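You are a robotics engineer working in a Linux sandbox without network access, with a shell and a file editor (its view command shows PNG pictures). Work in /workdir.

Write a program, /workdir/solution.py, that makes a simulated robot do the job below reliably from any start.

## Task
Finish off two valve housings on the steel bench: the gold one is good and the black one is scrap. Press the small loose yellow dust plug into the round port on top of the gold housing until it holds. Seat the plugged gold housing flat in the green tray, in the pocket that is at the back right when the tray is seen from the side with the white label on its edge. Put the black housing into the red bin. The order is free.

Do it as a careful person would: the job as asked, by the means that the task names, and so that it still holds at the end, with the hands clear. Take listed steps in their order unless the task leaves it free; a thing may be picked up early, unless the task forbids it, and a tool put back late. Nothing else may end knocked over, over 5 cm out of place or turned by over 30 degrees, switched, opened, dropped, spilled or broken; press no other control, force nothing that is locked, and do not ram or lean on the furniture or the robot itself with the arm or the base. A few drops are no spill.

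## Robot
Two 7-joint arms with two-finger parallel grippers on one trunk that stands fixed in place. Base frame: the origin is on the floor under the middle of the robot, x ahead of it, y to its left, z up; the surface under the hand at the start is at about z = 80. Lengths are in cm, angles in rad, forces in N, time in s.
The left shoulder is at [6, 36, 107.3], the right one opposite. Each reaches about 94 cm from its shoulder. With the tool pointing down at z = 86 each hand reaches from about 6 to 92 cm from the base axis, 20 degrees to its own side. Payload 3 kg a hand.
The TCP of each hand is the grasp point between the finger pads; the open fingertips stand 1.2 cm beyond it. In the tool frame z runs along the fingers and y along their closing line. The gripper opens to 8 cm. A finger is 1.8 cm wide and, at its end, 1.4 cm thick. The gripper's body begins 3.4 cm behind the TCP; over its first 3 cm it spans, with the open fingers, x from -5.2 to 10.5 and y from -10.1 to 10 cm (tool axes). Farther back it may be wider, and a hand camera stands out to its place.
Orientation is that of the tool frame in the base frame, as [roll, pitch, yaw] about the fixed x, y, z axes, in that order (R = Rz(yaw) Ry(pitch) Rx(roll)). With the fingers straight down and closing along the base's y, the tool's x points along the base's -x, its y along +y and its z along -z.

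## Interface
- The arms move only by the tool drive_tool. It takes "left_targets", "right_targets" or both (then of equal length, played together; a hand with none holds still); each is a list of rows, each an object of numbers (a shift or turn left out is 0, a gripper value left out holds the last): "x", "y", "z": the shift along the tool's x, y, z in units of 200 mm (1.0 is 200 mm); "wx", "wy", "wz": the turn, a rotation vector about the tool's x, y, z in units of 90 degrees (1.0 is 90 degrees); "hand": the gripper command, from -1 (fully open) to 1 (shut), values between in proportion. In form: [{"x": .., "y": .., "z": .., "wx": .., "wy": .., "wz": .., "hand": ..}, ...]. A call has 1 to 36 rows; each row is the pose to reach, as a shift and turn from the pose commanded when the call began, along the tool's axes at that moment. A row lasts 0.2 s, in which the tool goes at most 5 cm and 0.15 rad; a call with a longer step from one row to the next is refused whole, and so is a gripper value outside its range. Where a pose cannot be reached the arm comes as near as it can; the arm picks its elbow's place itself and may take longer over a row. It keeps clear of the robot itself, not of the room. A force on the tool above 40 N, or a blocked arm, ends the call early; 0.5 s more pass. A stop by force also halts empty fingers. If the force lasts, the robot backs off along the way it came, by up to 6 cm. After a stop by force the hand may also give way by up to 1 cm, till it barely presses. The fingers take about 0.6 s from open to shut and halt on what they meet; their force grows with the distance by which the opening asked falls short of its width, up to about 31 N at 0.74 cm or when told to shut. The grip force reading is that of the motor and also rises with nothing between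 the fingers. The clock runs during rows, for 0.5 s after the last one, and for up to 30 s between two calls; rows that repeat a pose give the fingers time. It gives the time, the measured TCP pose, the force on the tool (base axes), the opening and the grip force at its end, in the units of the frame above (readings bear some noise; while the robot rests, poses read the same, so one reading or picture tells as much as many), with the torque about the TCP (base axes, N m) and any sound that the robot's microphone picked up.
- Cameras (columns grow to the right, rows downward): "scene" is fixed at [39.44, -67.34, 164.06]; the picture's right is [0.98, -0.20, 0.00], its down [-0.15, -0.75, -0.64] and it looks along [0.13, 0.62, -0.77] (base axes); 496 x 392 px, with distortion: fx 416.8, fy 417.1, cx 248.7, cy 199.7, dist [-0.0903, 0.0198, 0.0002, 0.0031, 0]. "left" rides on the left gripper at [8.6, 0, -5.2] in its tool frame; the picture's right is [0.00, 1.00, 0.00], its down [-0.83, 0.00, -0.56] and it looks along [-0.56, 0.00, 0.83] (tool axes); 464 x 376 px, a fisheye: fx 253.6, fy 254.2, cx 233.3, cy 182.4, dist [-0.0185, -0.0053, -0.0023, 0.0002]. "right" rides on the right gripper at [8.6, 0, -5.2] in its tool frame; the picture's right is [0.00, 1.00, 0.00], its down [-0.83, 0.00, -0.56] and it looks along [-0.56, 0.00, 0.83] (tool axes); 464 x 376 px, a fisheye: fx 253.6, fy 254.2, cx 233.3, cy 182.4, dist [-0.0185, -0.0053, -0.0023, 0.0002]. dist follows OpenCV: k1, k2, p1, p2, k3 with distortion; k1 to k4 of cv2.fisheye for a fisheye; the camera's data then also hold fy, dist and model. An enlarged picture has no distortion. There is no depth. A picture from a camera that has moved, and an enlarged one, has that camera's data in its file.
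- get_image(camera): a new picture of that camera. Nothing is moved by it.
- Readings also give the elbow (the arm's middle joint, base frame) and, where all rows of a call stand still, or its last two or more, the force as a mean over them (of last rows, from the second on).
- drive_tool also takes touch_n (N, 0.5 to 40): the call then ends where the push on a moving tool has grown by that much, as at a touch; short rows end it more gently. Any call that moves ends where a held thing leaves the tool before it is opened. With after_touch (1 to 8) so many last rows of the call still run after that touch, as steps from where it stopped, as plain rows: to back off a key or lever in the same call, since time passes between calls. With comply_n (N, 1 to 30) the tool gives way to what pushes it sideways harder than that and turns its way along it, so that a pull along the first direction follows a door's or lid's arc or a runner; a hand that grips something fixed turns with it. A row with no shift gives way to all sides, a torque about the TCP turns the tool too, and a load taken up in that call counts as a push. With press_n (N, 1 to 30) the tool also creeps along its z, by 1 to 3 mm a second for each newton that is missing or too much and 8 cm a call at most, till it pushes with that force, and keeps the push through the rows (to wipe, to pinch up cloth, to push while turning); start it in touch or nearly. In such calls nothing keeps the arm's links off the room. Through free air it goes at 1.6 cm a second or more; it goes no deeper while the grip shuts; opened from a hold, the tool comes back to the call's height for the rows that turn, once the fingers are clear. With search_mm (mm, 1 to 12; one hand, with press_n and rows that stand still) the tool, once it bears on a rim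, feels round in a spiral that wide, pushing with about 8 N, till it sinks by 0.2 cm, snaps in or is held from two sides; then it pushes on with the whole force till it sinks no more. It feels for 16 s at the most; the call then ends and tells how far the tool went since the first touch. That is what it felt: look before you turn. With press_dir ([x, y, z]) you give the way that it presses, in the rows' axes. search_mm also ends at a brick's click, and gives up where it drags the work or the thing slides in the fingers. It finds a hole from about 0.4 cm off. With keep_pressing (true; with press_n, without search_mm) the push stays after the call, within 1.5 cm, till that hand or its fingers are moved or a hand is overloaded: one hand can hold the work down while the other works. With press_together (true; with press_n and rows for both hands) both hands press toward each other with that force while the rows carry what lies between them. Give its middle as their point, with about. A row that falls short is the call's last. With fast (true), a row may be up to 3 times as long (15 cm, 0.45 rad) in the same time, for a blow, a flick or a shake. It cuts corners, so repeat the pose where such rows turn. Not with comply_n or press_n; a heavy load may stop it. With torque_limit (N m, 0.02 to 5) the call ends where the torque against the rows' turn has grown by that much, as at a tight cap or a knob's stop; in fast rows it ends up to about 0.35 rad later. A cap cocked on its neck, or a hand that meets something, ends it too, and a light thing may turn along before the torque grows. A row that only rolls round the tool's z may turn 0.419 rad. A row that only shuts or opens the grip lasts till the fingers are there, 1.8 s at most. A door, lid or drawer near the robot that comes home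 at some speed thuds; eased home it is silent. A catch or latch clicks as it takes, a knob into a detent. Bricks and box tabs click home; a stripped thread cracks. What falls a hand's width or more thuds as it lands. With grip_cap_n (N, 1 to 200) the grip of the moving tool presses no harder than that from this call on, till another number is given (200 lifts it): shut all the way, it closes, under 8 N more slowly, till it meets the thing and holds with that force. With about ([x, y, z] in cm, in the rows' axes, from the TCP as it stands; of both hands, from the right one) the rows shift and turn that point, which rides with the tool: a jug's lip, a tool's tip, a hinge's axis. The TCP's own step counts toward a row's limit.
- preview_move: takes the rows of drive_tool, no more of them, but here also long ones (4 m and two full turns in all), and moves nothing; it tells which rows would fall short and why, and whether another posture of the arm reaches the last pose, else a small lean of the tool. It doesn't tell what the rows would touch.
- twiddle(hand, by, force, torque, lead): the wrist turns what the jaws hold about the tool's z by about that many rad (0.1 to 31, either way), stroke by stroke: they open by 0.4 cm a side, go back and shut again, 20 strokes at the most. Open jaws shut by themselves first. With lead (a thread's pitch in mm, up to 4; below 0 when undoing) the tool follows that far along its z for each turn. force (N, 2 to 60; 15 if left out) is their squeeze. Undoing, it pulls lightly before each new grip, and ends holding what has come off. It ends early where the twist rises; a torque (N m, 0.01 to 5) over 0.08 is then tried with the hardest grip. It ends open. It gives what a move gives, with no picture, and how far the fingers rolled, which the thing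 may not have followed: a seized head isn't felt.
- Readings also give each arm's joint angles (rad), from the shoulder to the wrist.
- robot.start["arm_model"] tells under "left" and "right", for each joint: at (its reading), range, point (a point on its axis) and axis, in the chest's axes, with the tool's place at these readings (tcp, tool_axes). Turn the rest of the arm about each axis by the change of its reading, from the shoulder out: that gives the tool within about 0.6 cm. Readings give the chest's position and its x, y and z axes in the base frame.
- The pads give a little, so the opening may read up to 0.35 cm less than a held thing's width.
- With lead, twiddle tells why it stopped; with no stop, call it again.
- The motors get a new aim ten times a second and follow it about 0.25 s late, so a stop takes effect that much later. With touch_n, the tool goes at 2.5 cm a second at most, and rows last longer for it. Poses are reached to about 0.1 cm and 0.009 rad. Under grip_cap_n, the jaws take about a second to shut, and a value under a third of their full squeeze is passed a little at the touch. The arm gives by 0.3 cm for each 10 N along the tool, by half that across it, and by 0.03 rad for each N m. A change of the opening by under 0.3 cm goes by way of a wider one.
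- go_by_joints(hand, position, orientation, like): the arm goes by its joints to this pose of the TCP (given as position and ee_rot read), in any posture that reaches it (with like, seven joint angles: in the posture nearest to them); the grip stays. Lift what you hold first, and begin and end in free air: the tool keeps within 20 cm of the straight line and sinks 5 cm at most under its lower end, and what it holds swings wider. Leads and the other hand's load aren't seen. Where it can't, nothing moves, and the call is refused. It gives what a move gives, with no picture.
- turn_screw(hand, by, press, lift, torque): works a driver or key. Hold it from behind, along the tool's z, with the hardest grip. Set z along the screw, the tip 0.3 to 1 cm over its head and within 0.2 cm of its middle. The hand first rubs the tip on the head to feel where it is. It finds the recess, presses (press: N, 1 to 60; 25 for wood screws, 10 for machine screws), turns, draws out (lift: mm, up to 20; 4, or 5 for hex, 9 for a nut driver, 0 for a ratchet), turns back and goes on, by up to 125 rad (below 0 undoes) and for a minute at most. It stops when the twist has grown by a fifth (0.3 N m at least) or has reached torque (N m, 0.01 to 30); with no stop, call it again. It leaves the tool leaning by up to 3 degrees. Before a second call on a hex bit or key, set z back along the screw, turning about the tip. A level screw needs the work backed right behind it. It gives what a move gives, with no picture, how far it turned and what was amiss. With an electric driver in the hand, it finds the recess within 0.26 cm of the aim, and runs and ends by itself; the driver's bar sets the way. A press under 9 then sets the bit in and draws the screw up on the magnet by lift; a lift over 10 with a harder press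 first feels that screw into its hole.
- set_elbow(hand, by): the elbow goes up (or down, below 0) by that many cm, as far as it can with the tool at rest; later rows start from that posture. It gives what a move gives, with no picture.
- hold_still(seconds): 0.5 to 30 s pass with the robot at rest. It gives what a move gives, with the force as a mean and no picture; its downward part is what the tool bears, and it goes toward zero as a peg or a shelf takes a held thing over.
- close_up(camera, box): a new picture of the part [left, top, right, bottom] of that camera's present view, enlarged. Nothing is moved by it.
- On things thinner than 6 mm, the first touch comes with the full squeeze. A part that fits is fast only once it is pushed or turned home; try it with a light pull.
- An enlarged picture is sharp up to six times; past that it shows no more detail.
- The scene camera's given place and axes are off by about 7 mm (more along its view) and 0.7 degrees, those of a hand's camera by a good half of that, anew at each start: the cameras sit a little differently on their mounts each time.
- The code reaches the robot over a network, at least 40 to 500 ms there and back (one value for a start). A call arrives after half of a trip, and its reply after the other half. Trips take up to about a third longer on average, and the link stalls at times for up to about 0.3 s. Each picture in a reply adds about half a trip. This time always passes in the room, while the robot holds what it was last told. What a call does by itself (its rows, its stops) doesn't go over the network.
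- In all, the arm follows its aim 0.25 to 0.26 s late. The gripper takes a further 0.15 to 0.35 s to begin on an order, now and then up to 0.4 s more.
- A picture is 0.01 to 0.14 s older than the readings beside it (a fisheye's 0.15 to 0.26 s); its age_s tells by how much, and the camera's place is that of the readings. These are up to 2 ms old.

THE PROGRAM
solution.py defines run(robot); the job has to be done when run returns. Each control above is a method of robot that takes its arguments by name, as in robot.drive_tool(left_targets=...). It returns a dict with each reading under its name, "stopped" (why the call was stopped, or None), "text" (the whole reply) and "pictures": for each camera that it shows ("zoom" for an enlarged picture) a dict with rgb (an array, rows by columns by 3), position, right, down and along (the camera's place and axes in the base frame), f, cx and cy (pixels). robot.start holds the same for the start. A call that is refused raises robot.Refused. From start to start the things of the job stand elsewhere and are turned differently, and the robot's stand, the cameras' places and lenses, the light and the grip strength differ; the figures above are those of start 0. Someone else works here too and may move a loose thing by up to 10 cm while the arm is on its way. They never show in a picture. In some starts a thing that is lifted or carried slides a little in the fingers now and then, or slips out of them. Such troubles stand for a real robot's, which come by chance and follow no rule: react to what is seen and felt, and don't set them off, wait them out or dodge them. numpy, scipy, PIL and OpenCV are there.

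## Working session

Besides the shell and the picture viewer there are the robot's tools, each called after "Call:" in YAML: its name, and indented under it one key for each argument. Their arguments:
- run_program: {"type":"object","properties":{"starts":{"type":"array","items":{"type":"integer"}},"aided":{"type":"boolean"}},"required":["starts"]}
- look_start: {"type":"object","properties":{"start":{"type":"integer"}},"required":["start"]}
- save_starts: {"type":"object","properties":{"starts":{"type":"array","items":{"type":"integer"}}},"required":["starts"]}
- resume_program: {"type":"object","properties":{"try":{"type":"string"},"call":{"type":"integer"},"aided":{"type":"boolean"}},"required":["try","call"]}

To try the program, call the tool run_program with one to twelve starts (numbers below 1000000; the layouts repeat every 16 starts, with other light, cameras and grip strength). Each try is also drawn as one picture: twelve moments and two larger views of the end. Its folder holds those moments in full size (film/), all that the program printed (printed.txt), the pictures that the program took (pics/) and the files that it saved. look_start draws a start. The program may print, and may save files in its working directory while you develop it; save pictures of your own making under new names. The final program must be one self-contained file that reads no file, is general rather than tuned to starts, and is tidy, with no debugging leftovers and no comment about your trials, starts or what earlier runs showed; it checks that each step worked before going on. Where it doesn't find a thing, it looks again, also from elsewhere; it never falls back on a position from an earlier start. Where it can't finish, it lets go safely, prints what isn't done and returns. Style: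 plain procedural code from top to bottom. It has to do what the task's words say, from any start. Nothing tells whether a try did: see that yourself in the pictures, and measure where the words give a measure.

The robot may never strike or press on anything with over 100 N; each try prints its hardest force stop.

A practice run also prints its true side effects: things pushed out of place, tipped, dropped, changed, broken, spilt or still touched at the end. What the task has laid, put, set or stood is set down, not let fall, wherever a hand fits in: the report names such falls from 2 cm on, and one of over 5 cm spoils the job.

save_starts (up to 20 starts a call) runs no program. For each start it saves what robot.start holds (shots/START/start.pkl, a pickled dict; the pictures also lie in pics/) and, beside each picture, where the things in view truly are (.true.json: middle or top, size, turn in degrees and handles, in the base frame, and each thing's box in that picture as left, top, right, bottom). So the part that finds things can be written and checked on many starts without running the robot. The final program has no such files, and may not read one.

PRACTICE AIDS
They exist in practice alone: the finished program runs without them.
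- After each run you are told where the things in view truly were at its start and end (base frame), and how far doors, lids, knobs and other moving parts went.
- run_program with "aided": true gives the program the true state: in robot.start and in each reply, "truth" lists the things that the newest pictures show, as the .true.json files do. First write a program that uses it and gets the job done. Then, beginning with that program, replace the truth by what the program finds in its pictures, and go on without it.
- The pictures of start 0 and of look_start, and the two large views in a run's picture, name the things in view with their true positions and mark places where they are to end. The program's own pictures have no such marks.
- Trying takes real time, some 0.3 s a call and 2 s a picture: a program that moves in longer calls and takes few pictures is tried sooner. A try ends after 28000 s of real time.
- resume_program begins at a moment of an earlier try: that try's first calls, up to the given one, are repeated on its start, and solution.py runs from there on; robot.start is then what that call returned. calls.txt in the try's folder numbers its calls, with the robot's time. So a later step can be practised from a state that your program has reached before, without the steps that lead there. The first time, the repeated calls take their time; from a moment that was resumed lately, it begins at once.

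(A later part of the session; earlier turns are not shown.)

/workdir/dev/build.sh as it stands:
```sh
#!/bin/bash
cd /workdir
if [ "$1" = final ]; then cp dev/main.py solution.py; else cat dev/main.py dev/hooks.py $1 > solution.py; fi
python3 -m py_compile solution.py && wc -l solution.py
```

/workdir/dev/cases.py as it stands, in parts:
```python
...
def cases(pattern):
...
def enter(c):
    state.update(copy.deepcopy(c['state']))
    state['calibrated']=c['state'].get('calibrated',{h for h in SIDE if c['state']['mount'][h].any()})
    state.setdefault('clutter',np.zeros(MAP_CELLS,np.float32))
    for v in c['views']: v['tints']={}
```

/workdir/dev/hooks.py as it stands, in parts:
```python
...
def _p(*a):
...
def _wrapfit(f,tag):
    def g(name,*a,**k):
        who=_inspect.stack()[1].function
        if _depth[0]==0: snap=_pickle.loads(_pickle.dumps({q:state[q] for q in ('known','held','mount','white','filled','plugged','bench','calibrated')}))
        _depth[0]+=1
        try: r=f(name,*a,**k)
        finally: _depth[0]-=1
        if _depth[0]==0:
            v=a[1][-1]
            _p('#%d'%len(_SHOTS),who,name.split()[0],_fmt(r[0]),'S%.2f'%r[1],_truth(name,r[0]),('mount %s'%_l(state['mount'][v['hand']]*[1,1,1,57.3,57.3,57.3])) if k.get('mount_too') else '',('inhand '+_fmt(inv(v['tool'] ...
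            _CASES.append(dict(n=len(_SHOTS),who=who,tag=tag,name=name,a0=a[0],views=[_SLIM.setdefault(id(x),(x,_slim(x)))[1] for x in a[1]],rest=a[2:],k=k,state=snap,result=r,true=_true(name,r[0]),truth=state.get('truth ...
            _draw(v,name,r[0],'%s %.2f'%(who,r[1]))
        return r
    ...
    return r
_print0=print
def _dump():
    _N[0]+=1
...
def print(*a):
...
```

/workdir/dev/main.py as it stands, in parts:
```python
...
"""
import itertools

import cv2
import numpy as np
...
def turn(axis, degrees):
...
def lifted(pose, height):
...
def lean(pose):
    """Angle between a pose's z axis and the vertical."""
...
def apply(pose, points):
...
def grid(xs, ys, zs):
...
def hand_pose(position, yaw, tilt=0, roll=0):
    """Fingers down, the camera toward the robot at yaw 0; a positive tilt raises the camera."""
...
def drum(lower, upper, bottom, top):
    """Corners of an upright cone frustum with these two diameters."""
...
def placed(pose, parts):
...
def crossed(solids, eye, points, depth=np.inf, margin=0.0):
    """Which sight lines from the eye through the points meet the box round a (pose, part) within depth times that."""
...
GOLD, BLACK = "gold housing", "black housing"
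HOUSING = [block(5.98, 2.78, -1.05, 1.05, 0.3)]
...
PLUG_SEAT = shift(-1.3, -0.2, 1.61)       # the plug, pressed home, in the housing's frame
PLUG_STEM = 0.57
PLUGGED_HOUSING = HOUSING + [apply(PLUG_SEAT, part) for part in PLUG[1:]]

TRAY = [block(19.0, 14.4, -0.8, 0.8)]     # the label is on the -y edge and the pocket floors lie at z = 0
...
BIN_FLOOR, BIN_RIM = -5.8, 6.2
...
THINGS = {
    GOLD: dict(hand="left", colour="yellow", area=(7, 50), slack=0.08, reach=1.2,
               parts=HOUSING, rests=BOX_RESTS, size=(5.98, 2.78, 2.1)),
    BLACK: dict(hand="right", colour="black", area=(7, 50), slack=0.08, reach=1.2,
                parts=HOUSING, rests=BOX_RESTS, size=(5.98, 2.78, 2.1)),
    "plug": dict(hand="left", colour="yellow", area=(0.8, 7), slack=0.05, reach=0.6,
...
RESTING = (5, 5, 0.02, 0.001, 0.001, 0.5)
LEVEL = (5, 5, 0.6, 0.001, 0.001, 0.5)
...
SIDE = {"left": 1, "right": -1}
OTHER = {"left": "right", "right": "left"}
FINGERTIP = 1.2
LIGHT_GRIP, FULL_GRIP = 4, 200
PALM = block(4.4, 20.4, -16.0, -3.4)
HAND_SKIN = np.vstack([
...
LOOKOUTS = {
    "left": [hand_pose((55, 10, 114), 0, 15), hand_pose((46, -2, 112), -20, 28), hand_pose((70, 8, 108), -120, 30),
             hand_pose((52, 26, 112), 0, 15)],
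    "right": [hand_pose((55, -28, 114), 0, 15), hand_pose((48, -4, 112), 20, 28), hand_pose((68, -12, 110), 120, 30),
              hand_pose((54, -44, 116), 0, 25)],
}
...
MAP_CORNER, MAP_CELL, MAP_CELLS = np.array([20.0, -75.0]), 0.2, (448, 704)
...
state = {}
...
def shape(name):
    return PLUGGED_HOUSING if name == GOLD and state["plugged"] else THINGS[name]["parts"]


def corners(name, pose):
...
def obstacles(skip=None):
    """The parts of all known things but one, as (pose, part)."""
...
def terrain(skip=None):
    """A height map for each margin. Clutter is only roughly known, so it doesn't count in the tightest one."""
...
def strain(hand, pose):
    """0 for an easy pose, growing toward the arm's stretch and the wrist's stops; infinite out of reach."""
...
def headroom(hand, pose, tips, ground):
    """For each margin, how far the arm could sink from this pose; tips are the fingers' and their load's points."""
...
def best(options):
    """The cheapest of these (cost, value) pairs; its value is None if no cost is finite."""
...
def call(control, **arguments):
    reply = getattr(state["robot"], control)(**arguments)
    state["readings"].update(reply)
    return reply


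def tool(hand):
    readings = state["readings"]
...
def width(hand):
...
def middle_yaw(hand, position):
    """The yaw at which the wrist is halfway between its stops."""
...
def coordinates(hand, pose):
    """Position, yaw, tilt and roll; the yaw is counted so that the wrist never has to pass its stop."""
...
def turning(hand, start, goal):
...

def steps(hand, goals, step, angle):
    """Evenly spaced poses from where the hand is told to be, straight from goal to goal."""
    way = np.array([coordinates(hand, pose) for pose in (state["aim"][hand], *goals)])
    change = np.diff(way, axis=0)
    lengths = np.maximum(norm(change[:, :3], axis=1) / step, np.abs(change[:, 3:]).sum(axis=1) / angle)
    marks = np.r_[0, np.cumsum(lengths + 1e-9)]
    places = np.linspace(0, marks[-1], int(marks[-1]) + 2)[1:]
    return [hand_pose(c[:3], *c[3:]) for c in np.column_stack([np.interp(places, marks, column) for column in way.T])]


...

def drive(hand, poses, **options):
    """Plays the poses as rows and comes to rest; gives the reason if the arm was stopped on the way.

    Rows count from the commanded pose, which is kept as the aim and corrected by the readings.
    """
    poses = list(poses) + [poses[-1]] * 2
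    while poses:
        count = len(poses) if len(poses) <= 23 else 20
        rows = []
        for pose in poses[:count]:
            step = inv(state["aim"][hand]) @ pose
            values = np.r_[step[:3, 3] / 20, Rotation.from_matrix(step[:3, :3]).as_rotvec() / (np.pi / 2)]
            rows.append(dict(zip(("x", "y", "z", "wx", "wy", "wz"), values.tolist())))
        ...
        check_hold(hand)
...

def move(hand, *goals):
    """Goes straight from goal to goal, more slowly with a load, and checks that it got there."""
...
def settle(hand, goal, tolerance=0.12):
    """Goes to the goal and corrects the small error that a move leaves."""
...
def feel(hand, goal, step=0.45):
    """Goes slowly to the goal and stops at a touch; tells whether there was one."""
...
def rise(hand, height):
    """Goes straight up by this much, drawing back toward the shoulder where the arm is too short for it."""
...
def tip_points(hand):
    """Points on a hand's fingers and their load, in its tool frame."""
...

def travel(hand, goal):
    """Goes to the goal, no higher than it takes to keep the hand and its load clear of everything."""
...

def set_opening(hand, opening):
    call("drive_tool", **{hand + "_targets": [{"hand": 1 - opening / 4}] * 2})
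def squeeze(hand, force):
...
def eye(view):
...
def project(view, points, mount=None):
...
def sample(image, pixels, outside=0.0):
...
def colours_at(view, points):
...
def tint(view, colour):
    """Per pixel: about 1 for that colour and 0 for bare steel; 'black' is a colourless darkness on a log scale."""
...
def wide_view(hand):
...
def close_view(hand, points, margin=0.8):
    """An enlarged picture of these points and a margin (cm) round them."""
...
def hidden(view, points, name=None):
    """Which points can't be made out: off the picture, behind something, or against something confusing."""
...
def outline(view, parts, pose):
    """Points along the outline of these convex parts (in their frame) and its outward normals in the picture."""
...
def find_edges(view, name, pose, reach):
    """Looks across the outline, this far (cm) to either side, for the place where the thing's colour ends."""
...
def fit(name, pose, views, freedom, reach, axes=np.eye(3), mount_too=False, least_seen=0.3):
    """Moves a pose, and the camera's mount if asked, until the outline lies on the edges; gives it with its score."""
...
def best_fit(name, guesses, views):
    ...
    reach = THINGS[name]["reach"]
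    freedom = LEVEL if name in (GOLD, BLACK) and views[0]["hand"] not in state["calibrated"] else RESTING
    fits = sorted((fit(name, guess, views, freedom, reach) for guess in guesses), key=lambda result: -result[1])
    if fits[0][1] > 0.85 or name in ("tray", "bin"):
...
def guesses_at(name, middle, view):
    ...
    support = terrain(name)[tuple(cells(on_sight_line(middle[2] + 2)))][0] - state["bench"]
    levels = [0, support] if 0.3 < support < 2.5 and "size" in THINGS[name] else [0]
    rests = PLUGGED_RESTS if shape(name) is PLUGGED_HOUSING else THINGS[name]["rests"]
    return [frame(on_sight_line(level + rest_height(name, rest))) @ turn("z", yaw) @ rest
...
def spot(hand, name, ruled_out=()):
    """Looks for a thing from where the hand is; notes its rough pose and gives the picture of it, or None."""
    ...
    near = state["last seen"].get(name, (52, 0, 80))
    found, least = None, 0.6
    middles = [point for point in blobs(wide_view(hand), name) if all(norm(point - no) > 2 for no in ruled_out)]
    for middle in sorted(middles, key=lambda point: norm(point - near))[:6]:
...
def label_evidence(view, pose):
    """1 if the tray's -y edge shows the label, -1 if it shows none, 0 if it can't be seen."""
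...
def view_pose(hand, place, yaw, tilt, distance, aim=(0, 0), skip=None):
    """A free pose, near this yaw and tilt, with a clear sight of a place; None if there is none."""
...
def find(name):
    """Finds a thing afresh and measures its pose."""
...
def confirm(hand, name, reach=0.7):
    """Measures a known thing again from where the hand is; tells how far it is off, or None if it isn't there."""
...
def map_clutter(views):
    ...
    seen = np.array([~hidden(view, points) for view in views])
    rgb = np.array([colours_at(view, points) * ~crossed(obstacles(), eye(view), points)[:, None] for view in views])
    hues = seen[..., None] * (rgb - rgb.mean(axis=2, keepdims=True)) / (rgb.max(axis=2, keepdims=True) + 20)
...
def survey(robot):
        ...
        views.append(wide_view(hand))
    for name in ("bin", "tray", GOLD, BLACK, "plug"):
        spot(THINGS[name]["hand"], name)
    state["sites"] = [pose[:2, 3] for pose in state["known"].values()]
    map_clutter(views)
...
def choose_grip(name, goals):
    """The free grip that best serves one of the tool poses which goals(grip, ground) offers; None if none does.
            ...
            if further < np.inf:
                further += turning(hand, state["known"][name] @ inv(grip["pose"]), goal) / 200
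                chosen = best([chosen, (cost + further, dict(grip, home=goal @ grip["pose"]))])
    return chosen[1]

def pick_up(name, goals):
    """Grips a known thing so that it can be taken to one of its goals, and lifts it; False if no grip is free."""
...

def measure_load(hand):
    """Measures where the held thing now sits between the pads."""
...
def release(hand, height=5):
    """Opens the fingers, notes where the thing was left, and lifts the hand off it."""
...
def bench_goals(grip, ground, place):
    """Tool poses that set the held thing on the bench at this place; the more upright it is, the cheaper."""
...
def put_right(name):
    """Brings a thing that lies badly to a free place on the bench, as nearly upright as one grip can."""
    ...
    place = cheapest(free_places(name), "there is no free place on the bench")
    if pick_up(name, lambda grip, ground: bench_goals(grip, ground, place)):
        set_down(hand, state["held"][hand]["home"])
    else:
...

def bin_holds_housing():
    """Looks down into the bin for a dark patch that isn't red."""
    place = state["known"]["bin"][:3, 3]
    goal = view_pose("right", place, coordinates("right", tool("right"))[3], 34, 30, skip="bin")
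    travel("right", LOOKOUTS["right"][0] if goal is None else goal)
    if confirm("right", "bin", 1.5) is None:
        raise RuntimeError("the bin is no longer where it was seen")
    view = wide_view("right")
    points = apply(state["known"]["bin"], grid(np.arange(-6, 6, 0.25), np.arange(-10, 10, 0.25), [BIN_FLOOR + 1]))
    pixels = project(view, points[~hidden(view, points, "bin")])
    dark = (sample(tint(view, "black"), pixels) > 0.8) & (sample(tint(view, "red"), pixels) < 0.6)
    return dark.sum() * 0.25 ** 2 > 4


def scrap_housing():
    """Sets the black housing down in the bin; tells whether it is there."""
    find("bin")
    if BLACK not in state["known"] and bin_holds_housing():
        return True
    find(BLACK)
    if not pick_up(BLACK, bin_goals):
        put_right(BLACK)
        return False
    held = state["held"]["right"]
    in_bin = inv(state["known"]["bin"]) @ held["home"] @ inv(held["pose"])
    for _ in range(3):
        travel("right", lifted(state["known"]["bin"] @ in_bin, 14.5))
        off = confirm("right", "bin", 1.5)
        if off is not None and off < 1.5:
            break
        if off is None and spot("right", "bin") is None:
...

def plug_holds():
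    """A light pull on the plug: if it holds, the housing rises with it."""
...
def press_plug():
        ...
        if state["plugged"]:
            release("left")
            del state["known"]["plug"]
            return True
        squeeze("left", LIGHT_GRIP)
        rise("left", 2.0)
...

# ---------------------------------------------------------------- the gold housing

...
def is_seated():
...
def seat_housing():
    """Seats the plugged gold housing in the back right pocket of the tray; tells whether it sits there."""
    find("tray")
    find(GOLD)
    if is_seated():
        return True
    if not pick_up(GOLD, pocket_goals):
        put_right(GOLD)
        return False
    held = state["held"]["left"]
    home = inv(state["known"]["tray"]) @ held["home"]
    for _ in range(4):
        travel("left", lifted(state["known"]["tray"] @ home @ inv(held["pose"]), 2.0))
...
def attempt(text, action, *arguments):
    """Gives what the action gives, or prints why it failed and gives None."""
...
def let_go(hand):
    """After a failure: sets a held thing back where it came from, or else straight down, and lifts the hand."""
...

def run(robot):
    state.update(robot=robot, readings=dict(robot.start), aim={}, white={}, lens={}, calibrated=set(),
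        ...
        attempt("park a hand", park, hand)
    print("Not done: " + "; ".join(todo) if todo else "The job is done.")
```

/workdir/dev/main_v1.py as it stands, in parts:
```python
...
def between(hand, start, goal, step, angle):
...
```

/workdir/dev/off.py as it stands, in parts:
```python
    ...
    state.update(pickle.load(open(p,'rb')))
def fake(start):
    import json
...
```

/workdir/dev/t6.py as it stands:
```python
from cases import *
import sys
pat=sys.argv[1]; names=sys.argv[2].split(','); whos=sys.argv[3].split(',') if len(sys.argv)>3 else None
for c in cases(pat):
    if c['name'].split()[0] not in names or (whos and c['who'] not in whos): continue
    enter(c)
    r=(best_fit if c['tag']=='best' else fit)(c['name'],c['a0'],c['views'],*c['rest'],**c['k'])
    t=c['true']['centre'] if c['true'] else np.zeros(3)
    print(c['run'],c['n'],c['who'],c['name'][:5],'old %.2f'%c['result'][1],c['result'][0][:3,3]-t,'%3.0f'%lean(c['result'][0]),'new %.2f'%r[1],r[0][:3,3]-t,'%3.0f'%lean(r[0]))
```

View /workdir/view/clutter.png

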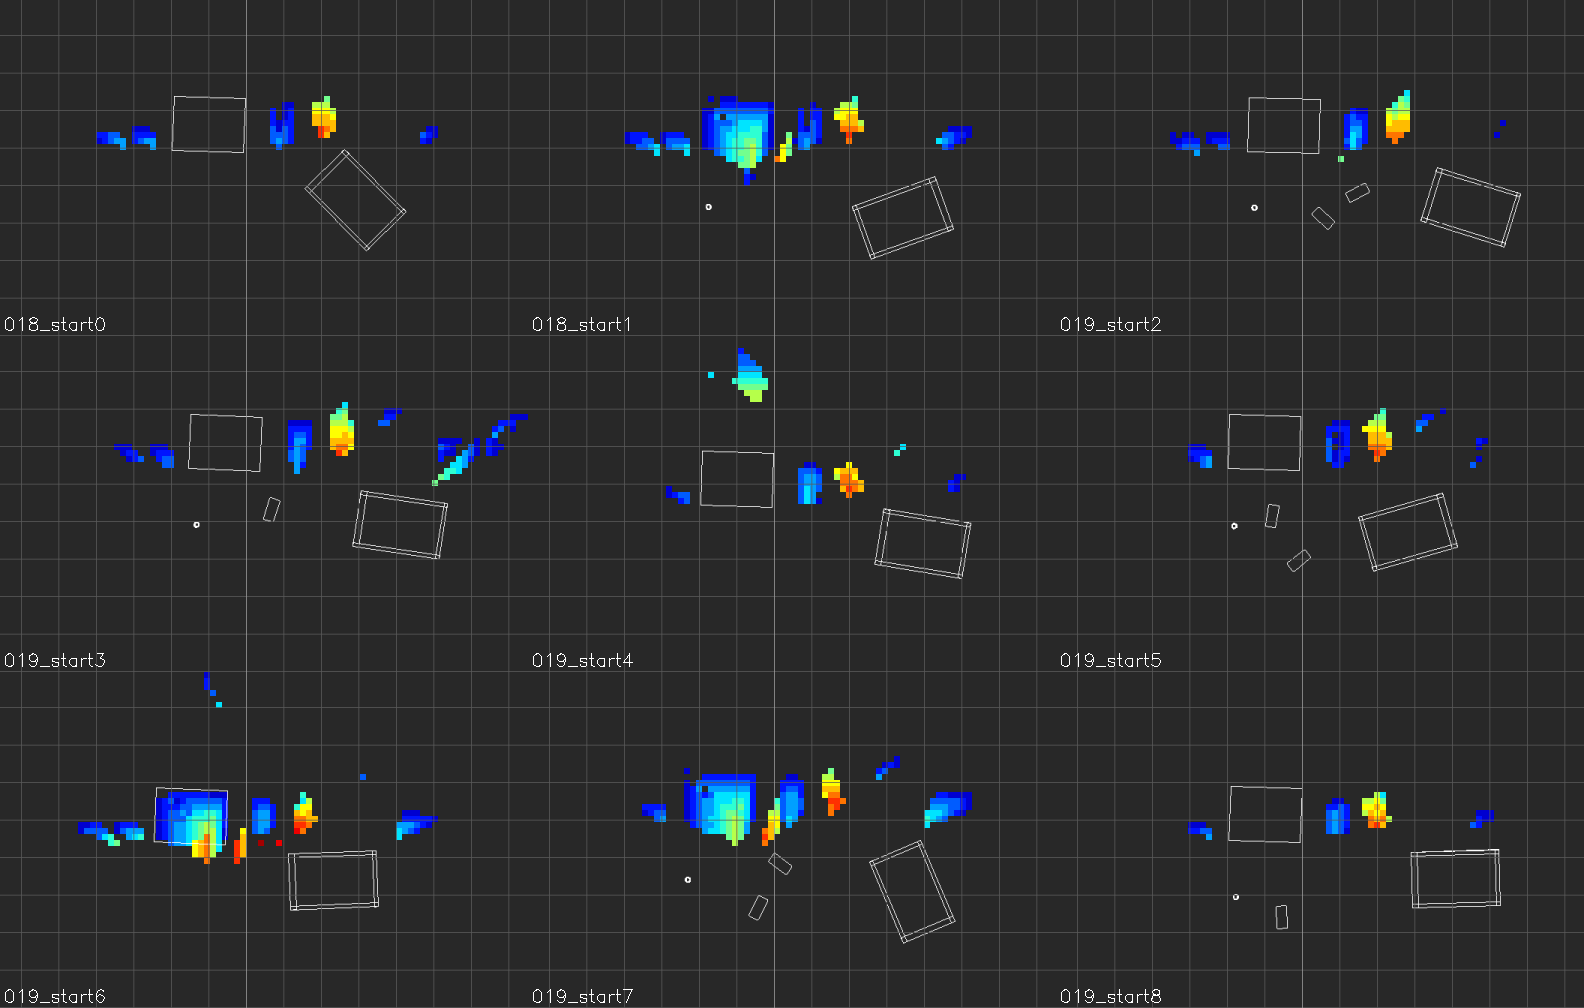

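```bash
cd /workdir; grep -H " spot tray\| spot bin" runs/01[89]_*/log.txt | awk '$2<10' | cut -c6-120; cd dev; cat > t8.py <<'EOF'
from cases import *
ims=[]
for c in cases('01[89]_start[1670]'):
    if c['name']=='tray' and c['n']<3:
        enter(c); v=c['views'][0]; im=np.clip(v['rgb'],0,255).astype(np.uint8).copy()
        e=find_edges(v,'tray',c['result'][0],.5)
        for u in project(v,apply(c['result'][0],e['points'])): cv2.circle(im,(int(u[0]),int(u[1])),1,(0,255,255),-1)
        ims.append(cv2.resize(im,(450,450)))
        print(c['run'],[label_evidence(v,p) for p in (c['result'][0],c['result'][0]@turn('z',180))],c['result'][1],fit('tray',c['result'][0],[v],LEVEL,1.0))
cv2.imwrite('/workdir/view/a.png',np.hstack(ims)[...,::-1])
EOF
python3 t8.py | grep -v "^ "
```

```text
018_start0/log.txt:    4 #0 spot bin [56.19 -29.38 86.21][-45 0 0] S1.00 err[0.1 -0.4 0] T(-45.0,0)  
018_start0/log.txt:    4 #1 spot tray [76.86 9.88 80.83][87 0 0] S0.90 err[0.7 -0.1 0] T(-92.0,0)  
018_start1/log.txt:    3 #0 spot bin [51.33 -33.93 86.15][-160 0 0] S0.98 err[-0.1 0.3 0] T(-160.0,0)  
018_start1/log.txt:    3 #1 spot tray [75.91 9.87 80.78][88 0 0] S0.47 err[-0.3 -0.1 0] T(-92.0,0)  
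019_start2/log.txt:    3 #0 spot bin [54.25 -44.89 86.19][-17 0 0] S0.67 err[-0.7 -0.6 0] T(-18.0,0)  
019_start2/log.txt:    3 #1 spot tray [75.98 4.87 80.77][88 0 0] S0.72 err[-0.2 -0.1 0] T(-92.0,0)  
019_start3/log.txt:    3 #0 spot bin [59.96 -37.13 86.18][171 0 0] S0.69 err[1.2 3.8 0] T(-8.0,0)  
019_start3/log.txt:    3 #1 spot tray [81.01 5.56 80.78][88 0 0] S0.77 err[-0.2 0.6 0] T(-92.0,0)  
019_start4/log.txt:    4 #0 spot bin [53.94 -39.46 86.22][-9 0 0] S0.99 err[-0.3 0 0] T(-9.0,0)  
019_start4/log.txt:    4 #1 spot tray [70.63 9.45 80.78][88 0 0] S0.90 err[-0.6 -0.6 0] T(-92.0,0)  
019_start5/log.txt:    3 #0 spot bin [57.16 -28.18 86.16][-164 0 0] S1.00 err[0.3 0.1 0] T(-164.0,0)  
019_start5/log.txt:    3 #1 spot tray [81.11 10.1 80.82][88 0 0] S0.90 err[-0.1 0.1 0] T(-92.0,0)  
019_start6/log.txt:    4 #0 spot bin [54.42 -23.57 86.21][2 0 0] S1.00 err[0.4 -0.3 0] T(2.0,0)  
019_start6/log.txt:    4 #1 spot tray [70.69 14.33 80.78][87 0 0] S0.45 err[-0.5 -0.7 0] T(-92.0,0)  
019_start7/log.txt:    4 #0 spot bin [50.87 -36.75 86.21][113 0 0] S0.84 err[-0.5 -0.8 0] T(113.0,0)  
019_start7/log.txt:    4 #1 spot tray [76.95 14.76 80.81][88 0 0] S0.49 err[0.8 -0.2 0] T(-92.0,0)  
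019_start8/log.txt:    3 #0 spot bin [54.33 -40.89 86.17][2 0 0] S0.97 err[-0.3 -0.1 0] T(1.0,0)  
019_start8/log.txt:    3 #1 spot tray [71.51 9.81 80.76][88 0 0] S0.86 err[0.3 -0.2 0] T(-92.0,0)  
018_start0 [0, 1] 0.9047619047619048 (array([[ 0.04, -1.  , -0.  , 76.64],
018_start1 [0, 1] 0.4675324675324675 (array([[ 0.03, -1.  ,  0.  , 76.65],
019_start6 [0, 1] 0.4495798319327731 (array([[ 0.04, -1.  ,  0.  , 71.19],
019_start7 [0, -1] 0.4888888888888889 (array([[ 0.03, -1.  , -0.  , 76.19],
```

View /workdir/view/a.png

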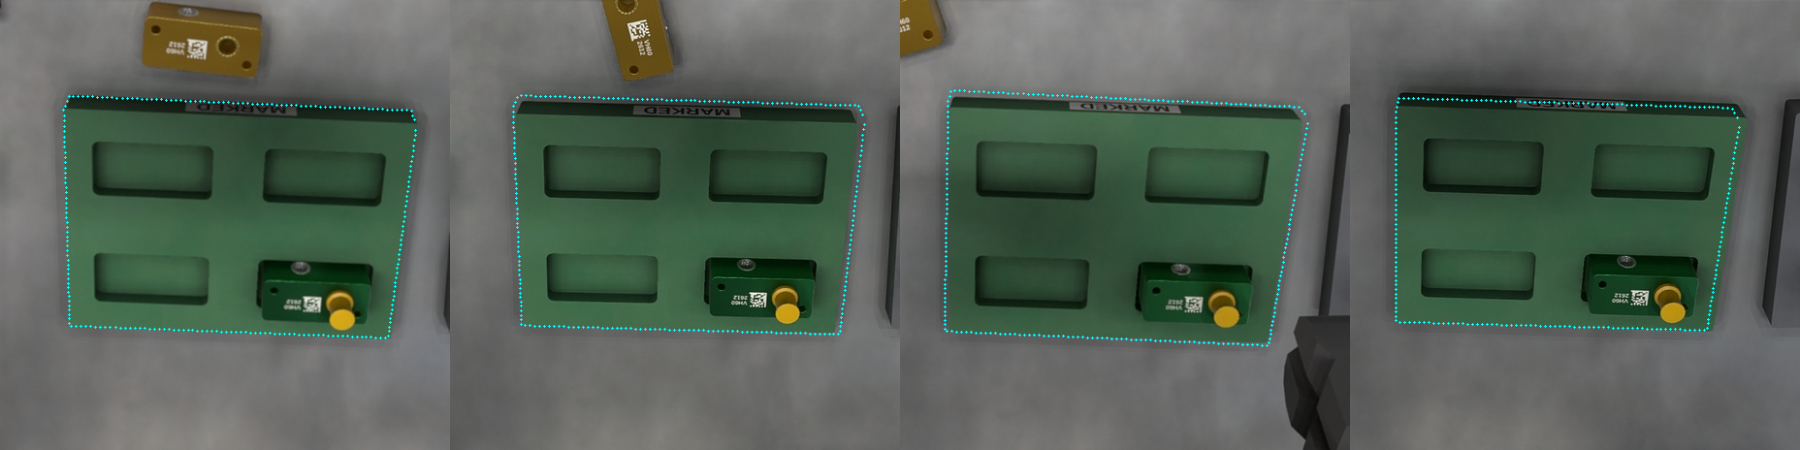

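```bash
cd /workdir/dev; cat > t9.py <<'EOF'
from cases import *
out={True:[],False:[]}; ims={True:[],False:[]}
for c in cases('01[89]_*'):
    if c['name']!=GOLD or c['true'] is None or c['who'] not in ('measure','calibrate','confirm') or c['k'].get('mount_too'): continue
    pose,s=c['result']
    if s<0.75 or norm(pose[:3,3]-c['true']['centre'])>0.5 or lean(pose) >12 and lean(pose)<168 or c['state']['held']['left']: continue
    enter(c); v=c['views'][-1]
    if lean(pose)>90: pose=pose@turn('x',180)
    if abs((np.degrees(np.arctan2(pose[1,0],pose[0,0]))-c['true']['yaw']+180)%360-180)>90: pose=pose@turn('z',180)
    P=apply(pose@PLUG_SEAT,np.vstack([drum(.9,.45,1.03,1.03)]))
    col=np.median(colours_at(v,P),axis=0); top=np.median(colours_at(v,apply(pose,grid([2,2.3,2.6],[-1,-.5,0],[1.05]))),axis=0)
    pl=c['state']['plugged']; out[pl].append(np.r_[col[1]/col[0],col[2]/col[0],top[1]/top[0],top[2]/top[0],col[0]/top[0]])
    u=project(v,P.mean(0)); r=int(2.2*v['f']/norm(P.mean(0)-eye(v)))
    ims[pl].append(cv2.resize(cv2.getRectSubPix(np.clip(v['rgb'],0,255).astype(np.uint8),(2*r,2*r),tuple(map(float,u))),(90,90)))
for k,r in out.items(): print(k,len(r)); print(np.percentile(r,[0,5,25,50,75,95,100],axis=0))
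rows=[]
for k in ims:
    a=ims[k][:80]; a+=[a[0]*0]*(-len(a)%20); rows+=[np.hstack(a[i:i+20]) for i in range(0,len(a),20)]
cv2.imwrite('/workdir/view/a.png',np.vstack(rows)[...,::-1])
EOF
python3 t9.py
```

```text
True 63
[[0.76 0.08 0.69 0.15 0.27]
 [0.76 0.13 0.73 0.16 0.77]
 [0.78 0.16 0.76 0.23 0.98]
 [0.78 0.2  0.77 0.25 1.54]
 [0.79 0.33 0.78 0.28 1.84]
 [0.91 0.74 0.81 0.47 2.08]
 [0.94 0.81 1.07 0.78 2.98]]
False 23
[[0.71 0.16 0.76 0.2  0.35]
 [0.74 0.19 0.76 0.2  0.36]
 [0.77 0.25 0.77 0.24 0.67]
 [0.79 0.28 0.78 0.26 0.94]
 [0.89 0.5  0.78 0.27 1.34]
 [1.   1.   0.83 0.32 1.86]
 [1.02 1.01 1.   0.61 2.25]]
```

View /workdir/view/a.png

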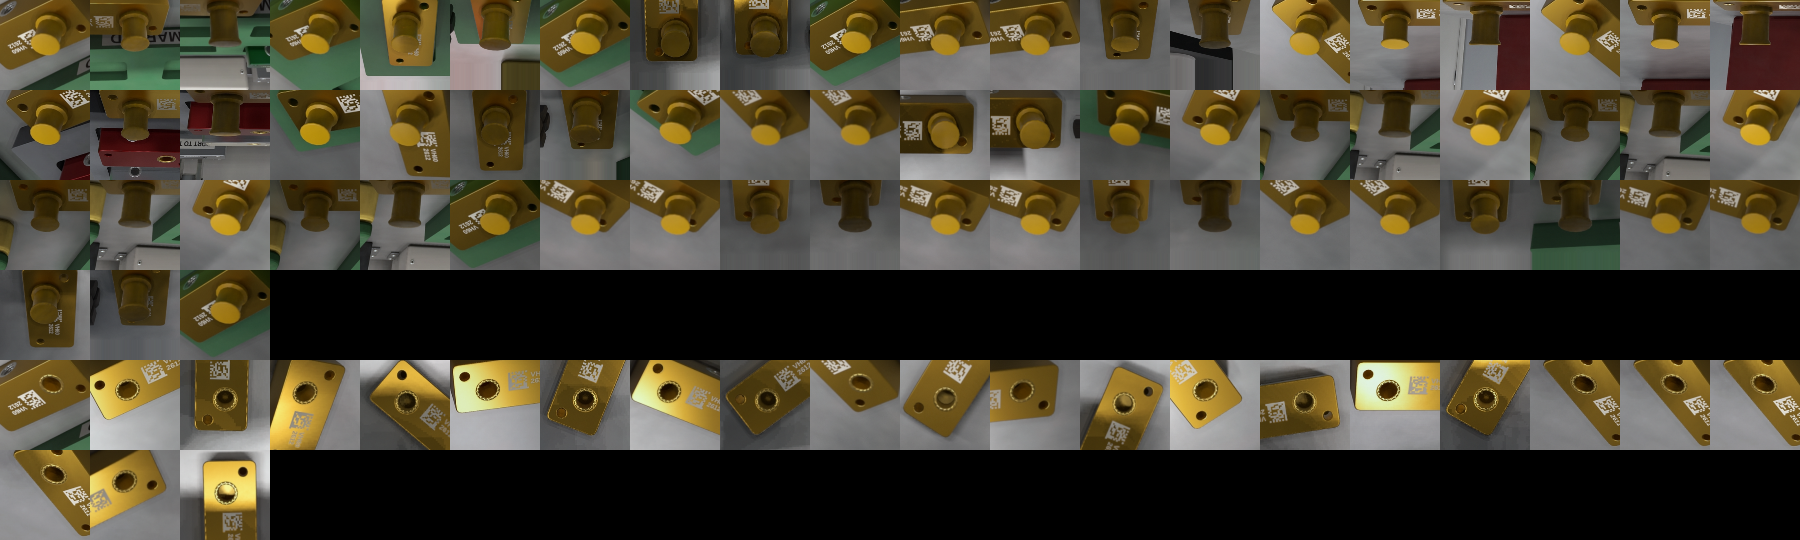

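```bash
cd /workdir; python3 - <<'EOF'
p='dev/main.py'; s=open(p).read()
def rep(a,b,n=1):
    global s
    assert s.count(a)==n,(s.count(a),a)
    s=s.replace(a,b)
def cut(a,b,new):
    global s
    i=s.index(a); j=s.index(b,i); s=s[:i]+new+s[j:]
rep('''if name == GOLD and state["plugged"] else''','''if name == GOLD and state["plug"] != LOOSE_PLUG else''')
rep('''PLUG_STEM = 0.57
''','''PLUG_STEM = 0.57
LOOSE_PLUG, IN_PORT, FAST = "loose", "in the port", "fast"
''')
rep('''    state["readings"].update(reply)
    return reply
''','''    state["readings"].update(reply)
    if state["plug"] == FAST and re.search(r"heard:.*\\bpop\\b", reply["text"]):
        state["plug"] = IN_PORT
    return reply
''')
rep('''import itertools
''','''import itertools
import re
''')
cut('def steps(hand','def drive(','''def between(hand, poses, step, angle):
    """Evenly spaced poses on the straight ways from each of these to the next, without the first."""
    way = np.array([coordinates(hand, pose) for pose in poses])
    change = np.diff(way, axis=0)
    lengths = np.maximum(norm(change[:, :3], axis=1) / step, np.abs(change[:, 3:]).sum(axis=1) / angle)
    marks = np.r_[0, np.cumsum(lengths + 1e-9)]
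    places = np.linspace(0, marks[-1], int(marks[-1]) + 2)[1:]
    return [hand_pose(c[:3], *c[3:]) for c in np.column_stack([np.interp(places, marks, column) for column in way.T])]


def steps(hand, goals, step, angle):
    return between(hand, [state["aim"][hand], *goals], step, angle)


def check_hold(hand):
    held = state["held"][hand]
    if held and (width(hand) < 0.3 or "left the tool" in state["readings"]["text"]):
        state["held"][hand] = None
        state["last seen"][held["name"]] = np.r_[tool(hand)[:2, 3], state["bench"] + 1]
        raise RuntimeError(f"the {held['name']} slipped out of the fingers")
    if held and abs(width(hand) - held["size"]) > 0.5:
        held["size"] = width(hand)
        raise RuntimeError(f"the {held['name']} has turned in the fingers")


''')
cut('def travel(hand','def set_opening(','''def ways(hand, start, goal):
    """The straight way, then detours: turning first or last, with another tilt halfway, or nearer to the shoulder."""
    first, last = coordinates(hand, start), coordinates(hand, goal)
    middle = (first + last) / 2
    nearer = np.r_[(middle[:2] + (50, 20 * SIDE[hand])) / 2, middle[2]]
    detours = [[], [(*first[:3], *last[3:])], [(*last[:3], *first[3:])]]
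    for tilt in (0, 25, -25):
        detours += [[(*middle[:4], tilt, 0)], [(*first[:4], tilt, 0), (*last[:4], tilt, 0)],
                    [(*nearer, first[3], tilt, 0), (*nearer, last[3], tilt, 0)]]
    return [[start, *[hand_pose(c[:3], *c[3:]) for c in detour], goal] for detour in detours]


def raised(hand, way, tips, ground):
    """The poses along a way, each no higher than it takes to keep the hand and its load clear of everything."""
    poses = way[:1] + between(hand, way, 1.5, 5.0)
    rooms = np.array([(headroom(hand, pose, tips, ground) - (np.inf, 3, 0)).max() for pose in poses])
    wanted = min([2.0] + [room for room in rooms[[0, -1]] if room > 0.8])
    apart = np.abs(np.arange(len(poses))[:, None] - np.arange(len(poses)))
    lifts = np.maximum(wanted - rooms - 2.0 * np.maximum(apart - 1, 0), 0).max(axis=1)
    lifts = np.minimum(np.maximum.accumulate(lifts), np.maximum.accumulate(lifts[::-1])[::-1])
    return [lifted(pose, lift) for pose, lift in zip(poses, lifts)]


def travel(hand, goal):
    """Goes to the goal by the lowest way that is clear and within reach."""
    ground, tips, start, options = terrain(), tip_points(hand), state["aim"][hand], []
    for way in ways(hand, start, goal):
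        poses = raised(hand, way, tips, ground)
        excess = max(pose[2, 3] for pose in poses) - max(start[2, 3], goal[2, 3])
        cost = excess + 3 * sum(strain(hand, pose) == np.inf for pose in poses[2:])
        options.append((cost + 0.1 * len(poses), poses))
        if cost < 2.5 and len(way) == 2:
            break
    poses = best(options)[1]
    if poses[-1][2, 3] < goal[2, 3] + 2.5:
        return move(hand, *poses, goal)
    move(hand, *poses)
    if feel(hand, goal):
        raise RuntimeError(f"the {hand} hand met something on its way down")


''')
rep('''    freedom = LEVEL if name in (GOLD, BLACK) and views[0]["hand"] not in state["calibrated"] else RESTING
''','''    freedom = RESTING if views[0]["hand"] in state["calibrated"] else LEVEL
''')
rep('''    levels = [0, support] if 0.3 < support < 2.5 and "size" in THINGS[name] else [0]
''','''    levels = [0, support - 0.8, support] if 1.2 < support < 2.5 and "size" in THINGS[name] else [0]
''')
rep('''    found, least = None, 0.6
''','''    found, least = None, 0.6 if "size" in THINGS[name] else 0.7
''')
rep('''~crossed(obstacles(), eye(view), points)[:, None] for view in views])''','''~crossed(obstacles(), eye(view), points, margin=1.0)[:, None]
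                    for view in views])''')
rep('''    for name in ("bin", "tray", GOLD, BLACK, "plug"):
        spot(THINGS[name]["hand"], name)
''','''    for name in ("bin", "tray"):
        attempt(f"find the {name}", find, name)
    for name in (GOLD, BLACK, "plug"):
        spot(THINGS[name]["hand"], name)
''')
rep('''                further += turning(hand, state["known"][name] @ inv(grip["pose"]), goal) / 200
''','''                way = [lifted(pose, 3) for pose in (state["known"][name] @ inv(grip["pose"]), goal)]
                further += turning(hand, *way) / 200 + 0.5 * sum(strain(hand, pose) == np.inf
                                                                 for pose in between(hand, way, 6, 15))
''')
cut('def pick_up(','def measure_load(','''def grasp(name, goals):
    """Grips a known thing so that it can be taken to one of its goals; False if no grip is free."""
    hand = THINGS[name]["hand"]
    grip = choose_grip(name, goals)
    if grip is None:
        return False
    guide = GOLD if name == "plug" and state["plug"] == IN_PORT else name
    on_guide = inv(state["known"][guide]) @ state["known"][name]
    approach = on_guide @ inv(grip["pose"])
    set_opening(hand, grip["opening"])
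    travel(hand, lifted(state["known"][guide] @ approach, 4.5))
    off = confirm(hand, guide)
    if off is None or off > 1.0:
        raise RuntimeError(f"the {guide} is no longer where it was seen")
    move(hand, lifted(state["known"][guide] @ approach, 3.5))
    if feel(hand, lifted(state["known"][guide] @ approach, 0.3)):
        raise RuntimeError(f"the hand met something on its way down to the {name}")
    if (confirm(hand, guide, 0.4) or 0) > 0.5:
        raise RuntimeError(f"the {guide} is no longer where it was seen")
    settle(hand, state["known"][guide] @ approach)
    set_opening(hand, grip["size"] + 0.7)
    squeeze(hand, LIGHT_GRIP if name == "plug" else FULL_GRIP)
    if abs(width(hand) - grip["size"]) > 0.45:
        raise RuntimeError(f"the fingers closed to {width(hand):.1f} cm, not on the {name}")
    origin = state["known"][guide] @ on_guide
    pose = inv(tool(hand)) @ origin
    pose[1, 3] = grip["pose"][1, 3]
    state["held"][hand] = dict(grip, pose=pose, origin=origin)
    state["last seen"][name] = state["known"].pop(name)[:3, 3]
    return True


''')
rep('''    if pick_up(name, lambda grip, ground: bench_goals(grip, ground, place)):
''','''    if grasp(name, lambda grip, ground: bench_goals(grip, ground, place)):
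        rise(hand, LIFT)
''')
rep('''LIGHT_GRIP, FULL_GRIP = 4, 200
''','''LIFT = 2.6
LIGHT_GRIP, FULL_GRIP = 4, 200
''')
cut('def bin_holds_housing(','    held = state["held"]["right"]','''def bin_holds_housing():
    """Looks down into the bin for a dark patch that isn't red."""
    place = state["known"]["bin"][:3, 3]
    goal = view_pose("right", place, coordinates("right", tool("right"))[3], 34, 30, skip="bin")
    travel("right", LOOKOUTS["right"][0] if goal is None else goal)
    if confirm("right", "bin", 1.5) is None:
        del state["known"]["bin"]
        raise RuntimeError("the bin is no longer where it was seen")
    view = wide_view("right")
    points = apply(state["known"]["bin"], grid(np.arange(-6, 6, 0.25), np.arange(-10, 10, 0.25), [BIN_FLOOR + 1]))
    pixels = project(view, points[~hidden(view, points, "bin")])
    dark = (sample(tint(view, "black"), pixels) > 0.8) & (sample(tint(view, "red"), pixels) < 0.6)
    return dark.sum() * 0.25 ** 2 > 4


def scrap_housing():
    """Sets the black housing down in the bin; tells whether it is there."""
    if "bin" not in state["known"]:
        find("bin")
    if BLACK not in state["known"] and bin_holds_housing():
        return True
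    find(BLACK)
    find("bin")
    if (np.abs(apply(inv(state["known"]["bin"]), state["known"][BLACK][:3, 3])) < (6, 10, BIN_RIM)).all():
        return True
    if not grasp(BLACK, bin_goals):
        put_right(BLACK)
        return False
    rise("right", LIFT)
''')
cut('def plug_holds(','# ---------------------------------------------------------------- the gold housing','''def look_for_plug_in_port():
    """Looks across the gold housing from low down, where a plug in its port shows beyond its outline."""
    pose, votes = state["known"][GOLD], []
    points = apply(pose @ PLUG_SEAT, grid(*[np.linspace(-0.3, 0.3, 3)] * 2, np.linspace(0.2, 0.8, 3)))
    across = np.degrees(np.arctan2(pose[1, 0], pose[0, 0])) + np.array([-115, -65, 65, 115, -90, 90])
    middle = middle_yaw("left", pose[:3, 3])
    for offset in sorted((across - middle + 180) % 360 - 180, key=abs):
        goal = view_pose("left", pose[:3, 3], middle + offset, -25, 18, skip=GOLD)
        if goal is None:
            continue
        travel("left", goal)
        view = close_view("left", points, 2.0)
        free = ~hidden(view, points, GOLD) & ~crossed(placed(pose, HOUSING), eye(view), points, margin=0.12)
        if free.sum() >= 5:
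            votes.append(np.median(sample(tint(view, "yellow"), project(view, points[free]))) > 0.45)
        if votes.count(False) == 2:
            state["plug"] = LOOSE_PLUG
            return
        if votes.count(True) == 2:
            state["plug"] = FAST if state["plug"] == FAST else IN_PORT
            return


def plug_holds():
    """A light pull on the gripped plug: if it holds, the housing rises with it."""
    confirm("left", GOLD, 0.4)
    pose, start = state["known"][GOLD], tool("left")
    move("left", lifted(start, 0.7))
    risen, score = fit(GOLD, lifted(pose, 0.35), [close_view("left", corners(GOLD, pose))],
                       (0.03, 0.03, 1, 0.05, 0.05, 0.01), 0.7, least_seen=0.1)
    if score < 0.5 or (risen @ PLUG_SEAT)[2, 3] - (pose @ PLUG_SEAT)[2, 3] < 0.35:
        state["plug"] = LOOSE_PLUG
        return False
    state["plug"] = FAST
    feel("left", lifted(start, -0.15), 0.12)
    release("left")
    del state["known"]["plug"]
    return True


def press_plug():
    """Presses the loose plug into the port of the gold housing until it holds."""
    find(GOLD)
    if lean(state["known"][GOLD]) > 4:
        return put_right(GOLD)
    if "plug" not in state["known"]:
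        look_for_plug_in_port()
    if state["plug"] == IN_PORT:
        state["known"]["plug"] = state["known"][GOLD] @ PLUG_SEAT
    else:
        find("plug")
    if not grasp("plug", port_goals):
        beside = norm(state["known"]["plug"][:3, 3] - state["known"][GOLD][:3, 3]) < 6
        return put_right(GOLD if beside and lean(state["known"]["plug"]) < 135 else "plug")
    held, forces = state["held"]["left"], [16, 22, 28]
    home = inv(state["known"][GOLD]) @ held["home"]
    if state["plug"] == IN_PORT:
        squeeze("left", FULL_GRIP)
        if plug_holds():
            return
        squeeze("left", LIGHT_GRIP)
    rise("left", LIFT)
    for _ in range(6):
        travel("left", lifted(state["known"][GOLD] @ home @ inv(held["pose"]), PLUG_STEM + 1.7))
        off = confirm("left", GOLD)
        if off is None:
            raise RuntimeError("the gold housing is no longer where it was seen")
        if off > 1.0:
            continue
        measure_load("left")
        goal = state["known"][GOLD] @ home @ inv(held["pose"])
        move("left", lifted(goal, PLUG_STEM + 1.2))
        settle("left", lifted(goal, PLUG_STEM + 0.3), 0.08)
        call("drive_tool", left_targets=[{}] * 5, press_n=forces[0], search_mm=3, grip_cap_n=FULL_GRIP,
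             press_dir=(-goal[2, :3]).tolist())
        state["aim"]["left"] = tool("left")
        check_hold("left")
        if plug_holds():
            return
        squeeze("left", LIGHT_GRIP)
        rise("left", 1.5)
        forces = forces[1:] or forces
    raise RuntimeError("the plug does not hold in the port")


''')
rep('''    if is_seated():
        return True
    if not pick_up(GOLD, pocket_goals):
        put_right(GOLD)
        return False
''','''    if is_seated():
        look_for_plug_in_port()
        return state["plug"] == FAST
    if not grasp(GOLD, pocket_goals):
        put_right(GOLD)
        return False
    rise("left", LIFT)
''')
rep('''    release("left")
    find(GOLD)
    return is_seated()
''','''    release("left")
    return False
''')
rep('''    """Seats the plugged gold housing in the back right pocket of the tray; tells whether it sits there."""
''','''    """True if the plugged gold housing is seen to sit in the back right pocket; else takes it there."""
''')
cut('def run(robot):','\0' if 0 else '    print("Not done','''def try_step(hand, text, step):
    attempt("park the other hand", park, OTHER[hand])
    done = attempt(text, step)
    if done is None:
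        let_go(hand)
    return bool(done)


def run(robot):
    state.update(robot=robot, readings=dict(robot.start), aim={}, white={}, lens={}, calibrated=set(),
                 held={hand: None for hand in SIDE}, mount={hand: np.zeros(6) for hand in SIDE},
                 known={}, filled=[], sites=[], plug=LOOSE_PLUG, bench=80.0, clutter=np.zeros(MAP_CELLS, np.float32))
    state["last seen"] = {}
    scrap, plug, seat = ("put the black housing into the bin", "press the plug into the gold housing",
                         "seat the gold housing in the tray")
    scrapped = seated = False
    attempt("look round", survey, robot)
    for tries in (8, 3):
        for _ in range(tries):
            scrapped = scrapped or try_step("right", scrap, scrap_housing)
        for _ in range(2 * tries):
            if state["plug"] != FAST:
                try_step("left", plug, press_plug)
            elif not seated:
                seated = try_step("left", seat, seat_housing)
    for hand in SIDE:
        attempt("park a hand", park, hand)
    todo = [text for text, done in ((scrap, scrapped), (plug, state["plug"] == FAST), (seat, seated)) if not done]
''')
open(p,'w').write(s)
p='dev/hooks.py'; s=open(p).read()
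rep("'plugged',","'plug',")
rep('''_print0=print
''','''_look0=look_for_plug_in_port
def look_for_plug_in_port():
    b=state['plug']; _look0(); _p('LOOK',b,'->',state['plug'])
_print0=print
''')
rep("_N[0]>9","_N[0]>12")
open(p,'w').write(s)
p='dev/cases.py'; s=open(p).read()
rep("    state.setdefault(","    if 'plugged' in c['state']: state['plug']=FAST if c['state']['plugged'] else LOOSE_PLUG\n    state.setdefault(")
open(p,'w').write(s)
p='dev/off.py'; s=open(p).read()
s=s[:s.index('def fake')]+"    if 'plugged' in state: state['plug']=FAST if state['plugged'] else LOOSE_PLUG\n"
open(p,'w').write(s)
EOF
cd dev; python3 t6.py '01[89]_*' tray,bin spot | awk '$2<3' | cut -c1-130; python3 t6.py '019_start6' gold spot,measure | tail -8
```

```text
018_start0 0 spot bin old 1.00 [ 0.09 -0.38  0.01]   0 new 1.00 [ 0.09 -0.38  0.02]   0
018_start0 1 spot tray old 0.90 [ 0.66 -0.12  0.03]   0 new 0.90 [ 0.43 -0.1   0.34]   0
018_start1 0 spot bin old 0.98 [-0.07  0.27 -0.05]   0 new 1.00 [-0.04  0.16 -0.35]   0
018_start1 1 spot tray old 0.47 [-0.29 -0.13 -0.02]   0 new 0.90 [ 0.45 -0.29 -0.95]   0
019_start2 0 spot bin old 0.67 [-0.65 -0.59 -0.01]   0 new 0.94 [-0.54 -0.8  -0.86]   0
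019_start2 1 spot tray old 0.72 [-0.22 -0.13 -0.03]   0 new 0.90 [ 0.19 -0.21 -0.57]   0
019_start3 0 spot bin old 0.69 [ 1.16  3.77 -0.02]   0 new 0.77 [ 0.87  0.08 -0.87]   0
019_start3 1 spot tray old 0.77 [-0.19  0.56 -0.02]   0 new 1.00 [ 0.36  0.33 -0.74]   0
019_start4 0 spot bin old 0.99 [-0.26  0.04  0.02]   0 new 1.00 [-0.31  0.06  0.29]   0
019_start4 1 spot tray old 0.90 [-0.57 -0.55 -0.02]   0 new 0.90 [-0.51 -0.56 -0.12]   0
019_start5 0 spot bin old 1.00 [ 0.26  0.12 -0.04]   0 new 1.00 [ 0.32  0.08 -0.3 ]   0
019_start5 1 spot tray old 0.90 [-0.09  0.1   0.02]   0 new 0.90 [-0.16  0.1   0.1 ]   0
019_start6 0 spot bin old 1.00 [ 0.42 -0.27  0.01]   0 new 1.00 [ 0.42 -0.28  0.04]   0
019_start6 1 spot tray old 0.45 [-0.51 -0.67 -0.02]   0 new 0.90 [-0.01 -0.64 -0.78]   0
019_start7 0 spot bin old 0.84 [-0.53 -0.85  0.01]   0 new 0.99 [-0.45 -0.63  0.36]   0
019_start7 1 spot tray old 0.49 [ 0.75 -0.24  0.01]   0 new 0.91 [-0.02 -0.19  0.86]   0
019_start8 0 spot bin old 0.97 [-0.27 -0.09 -0.03]   0 new 0.99 [-0.24 -0.16 -0.33]   0
019_start8 1 spot tray old 0.86 [ 0.31 -0.19 -0.04]   0 new 0.90 [ 0.56 -0.19 -0.43]   0
019_start6 52 spot gold  old 1.00 [-0.21 -0.21 -0.05]   0 new 1.00 [-0.21 -0.21 -0.05]   0
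019_start6 53 measure gold  old 1.00 [-0.14 -0.21 -0.1 ]   0 new 1.00 [-0.14 -0.21 -0.1 ]   0
019_start6 58 spot gold  old 0.89 [-0.26 -0.25  0.4 ]  48 new 0.89 [-0.26 -0.25  0.4 ]  48
019_start6 59 measure gold  old 0.77 [ 0.08 -0.22 -0.22]  44 new 0.77 [ 0.08 -0.22 -0.22]  44
019_start6 60 measure gold  old 0.77 [ 0.07 -0.21 -0.21]  44 new 0.77 [ 0.07 -0.21 -0.21]  44
019_start6 62 spot gold  old 0.67 [ 0.5  -0.23 -0.84]   0 new 0.67 [ 0.5  -0.23 -0.84]   0
019_start6 63 spot gold  old 0.44 [ -6.87 -14.27  -0.85]   0 new 0.44 [ -6.87 -14.27  -0.85]   0
019_start6 64 measure gold  old 1.00 [-0.06 -0.22 -0.05]   0 new 1.00 [-0.06 -0.22 -0.05]   0
```

```bash
cd /workdir; python3 - <<'EOF'
p='dev/main.py'; s=open(p).read()
s=s.replace('''    if "plug" not in state["known"]:
        look_for''','''    if state["plug"] == IN_PORT or "plug" not in state["known"]:
        look_for''')
open(p,'w').write(s)
EOF
dev/build.sh
```

```text
1457 solution.py
```

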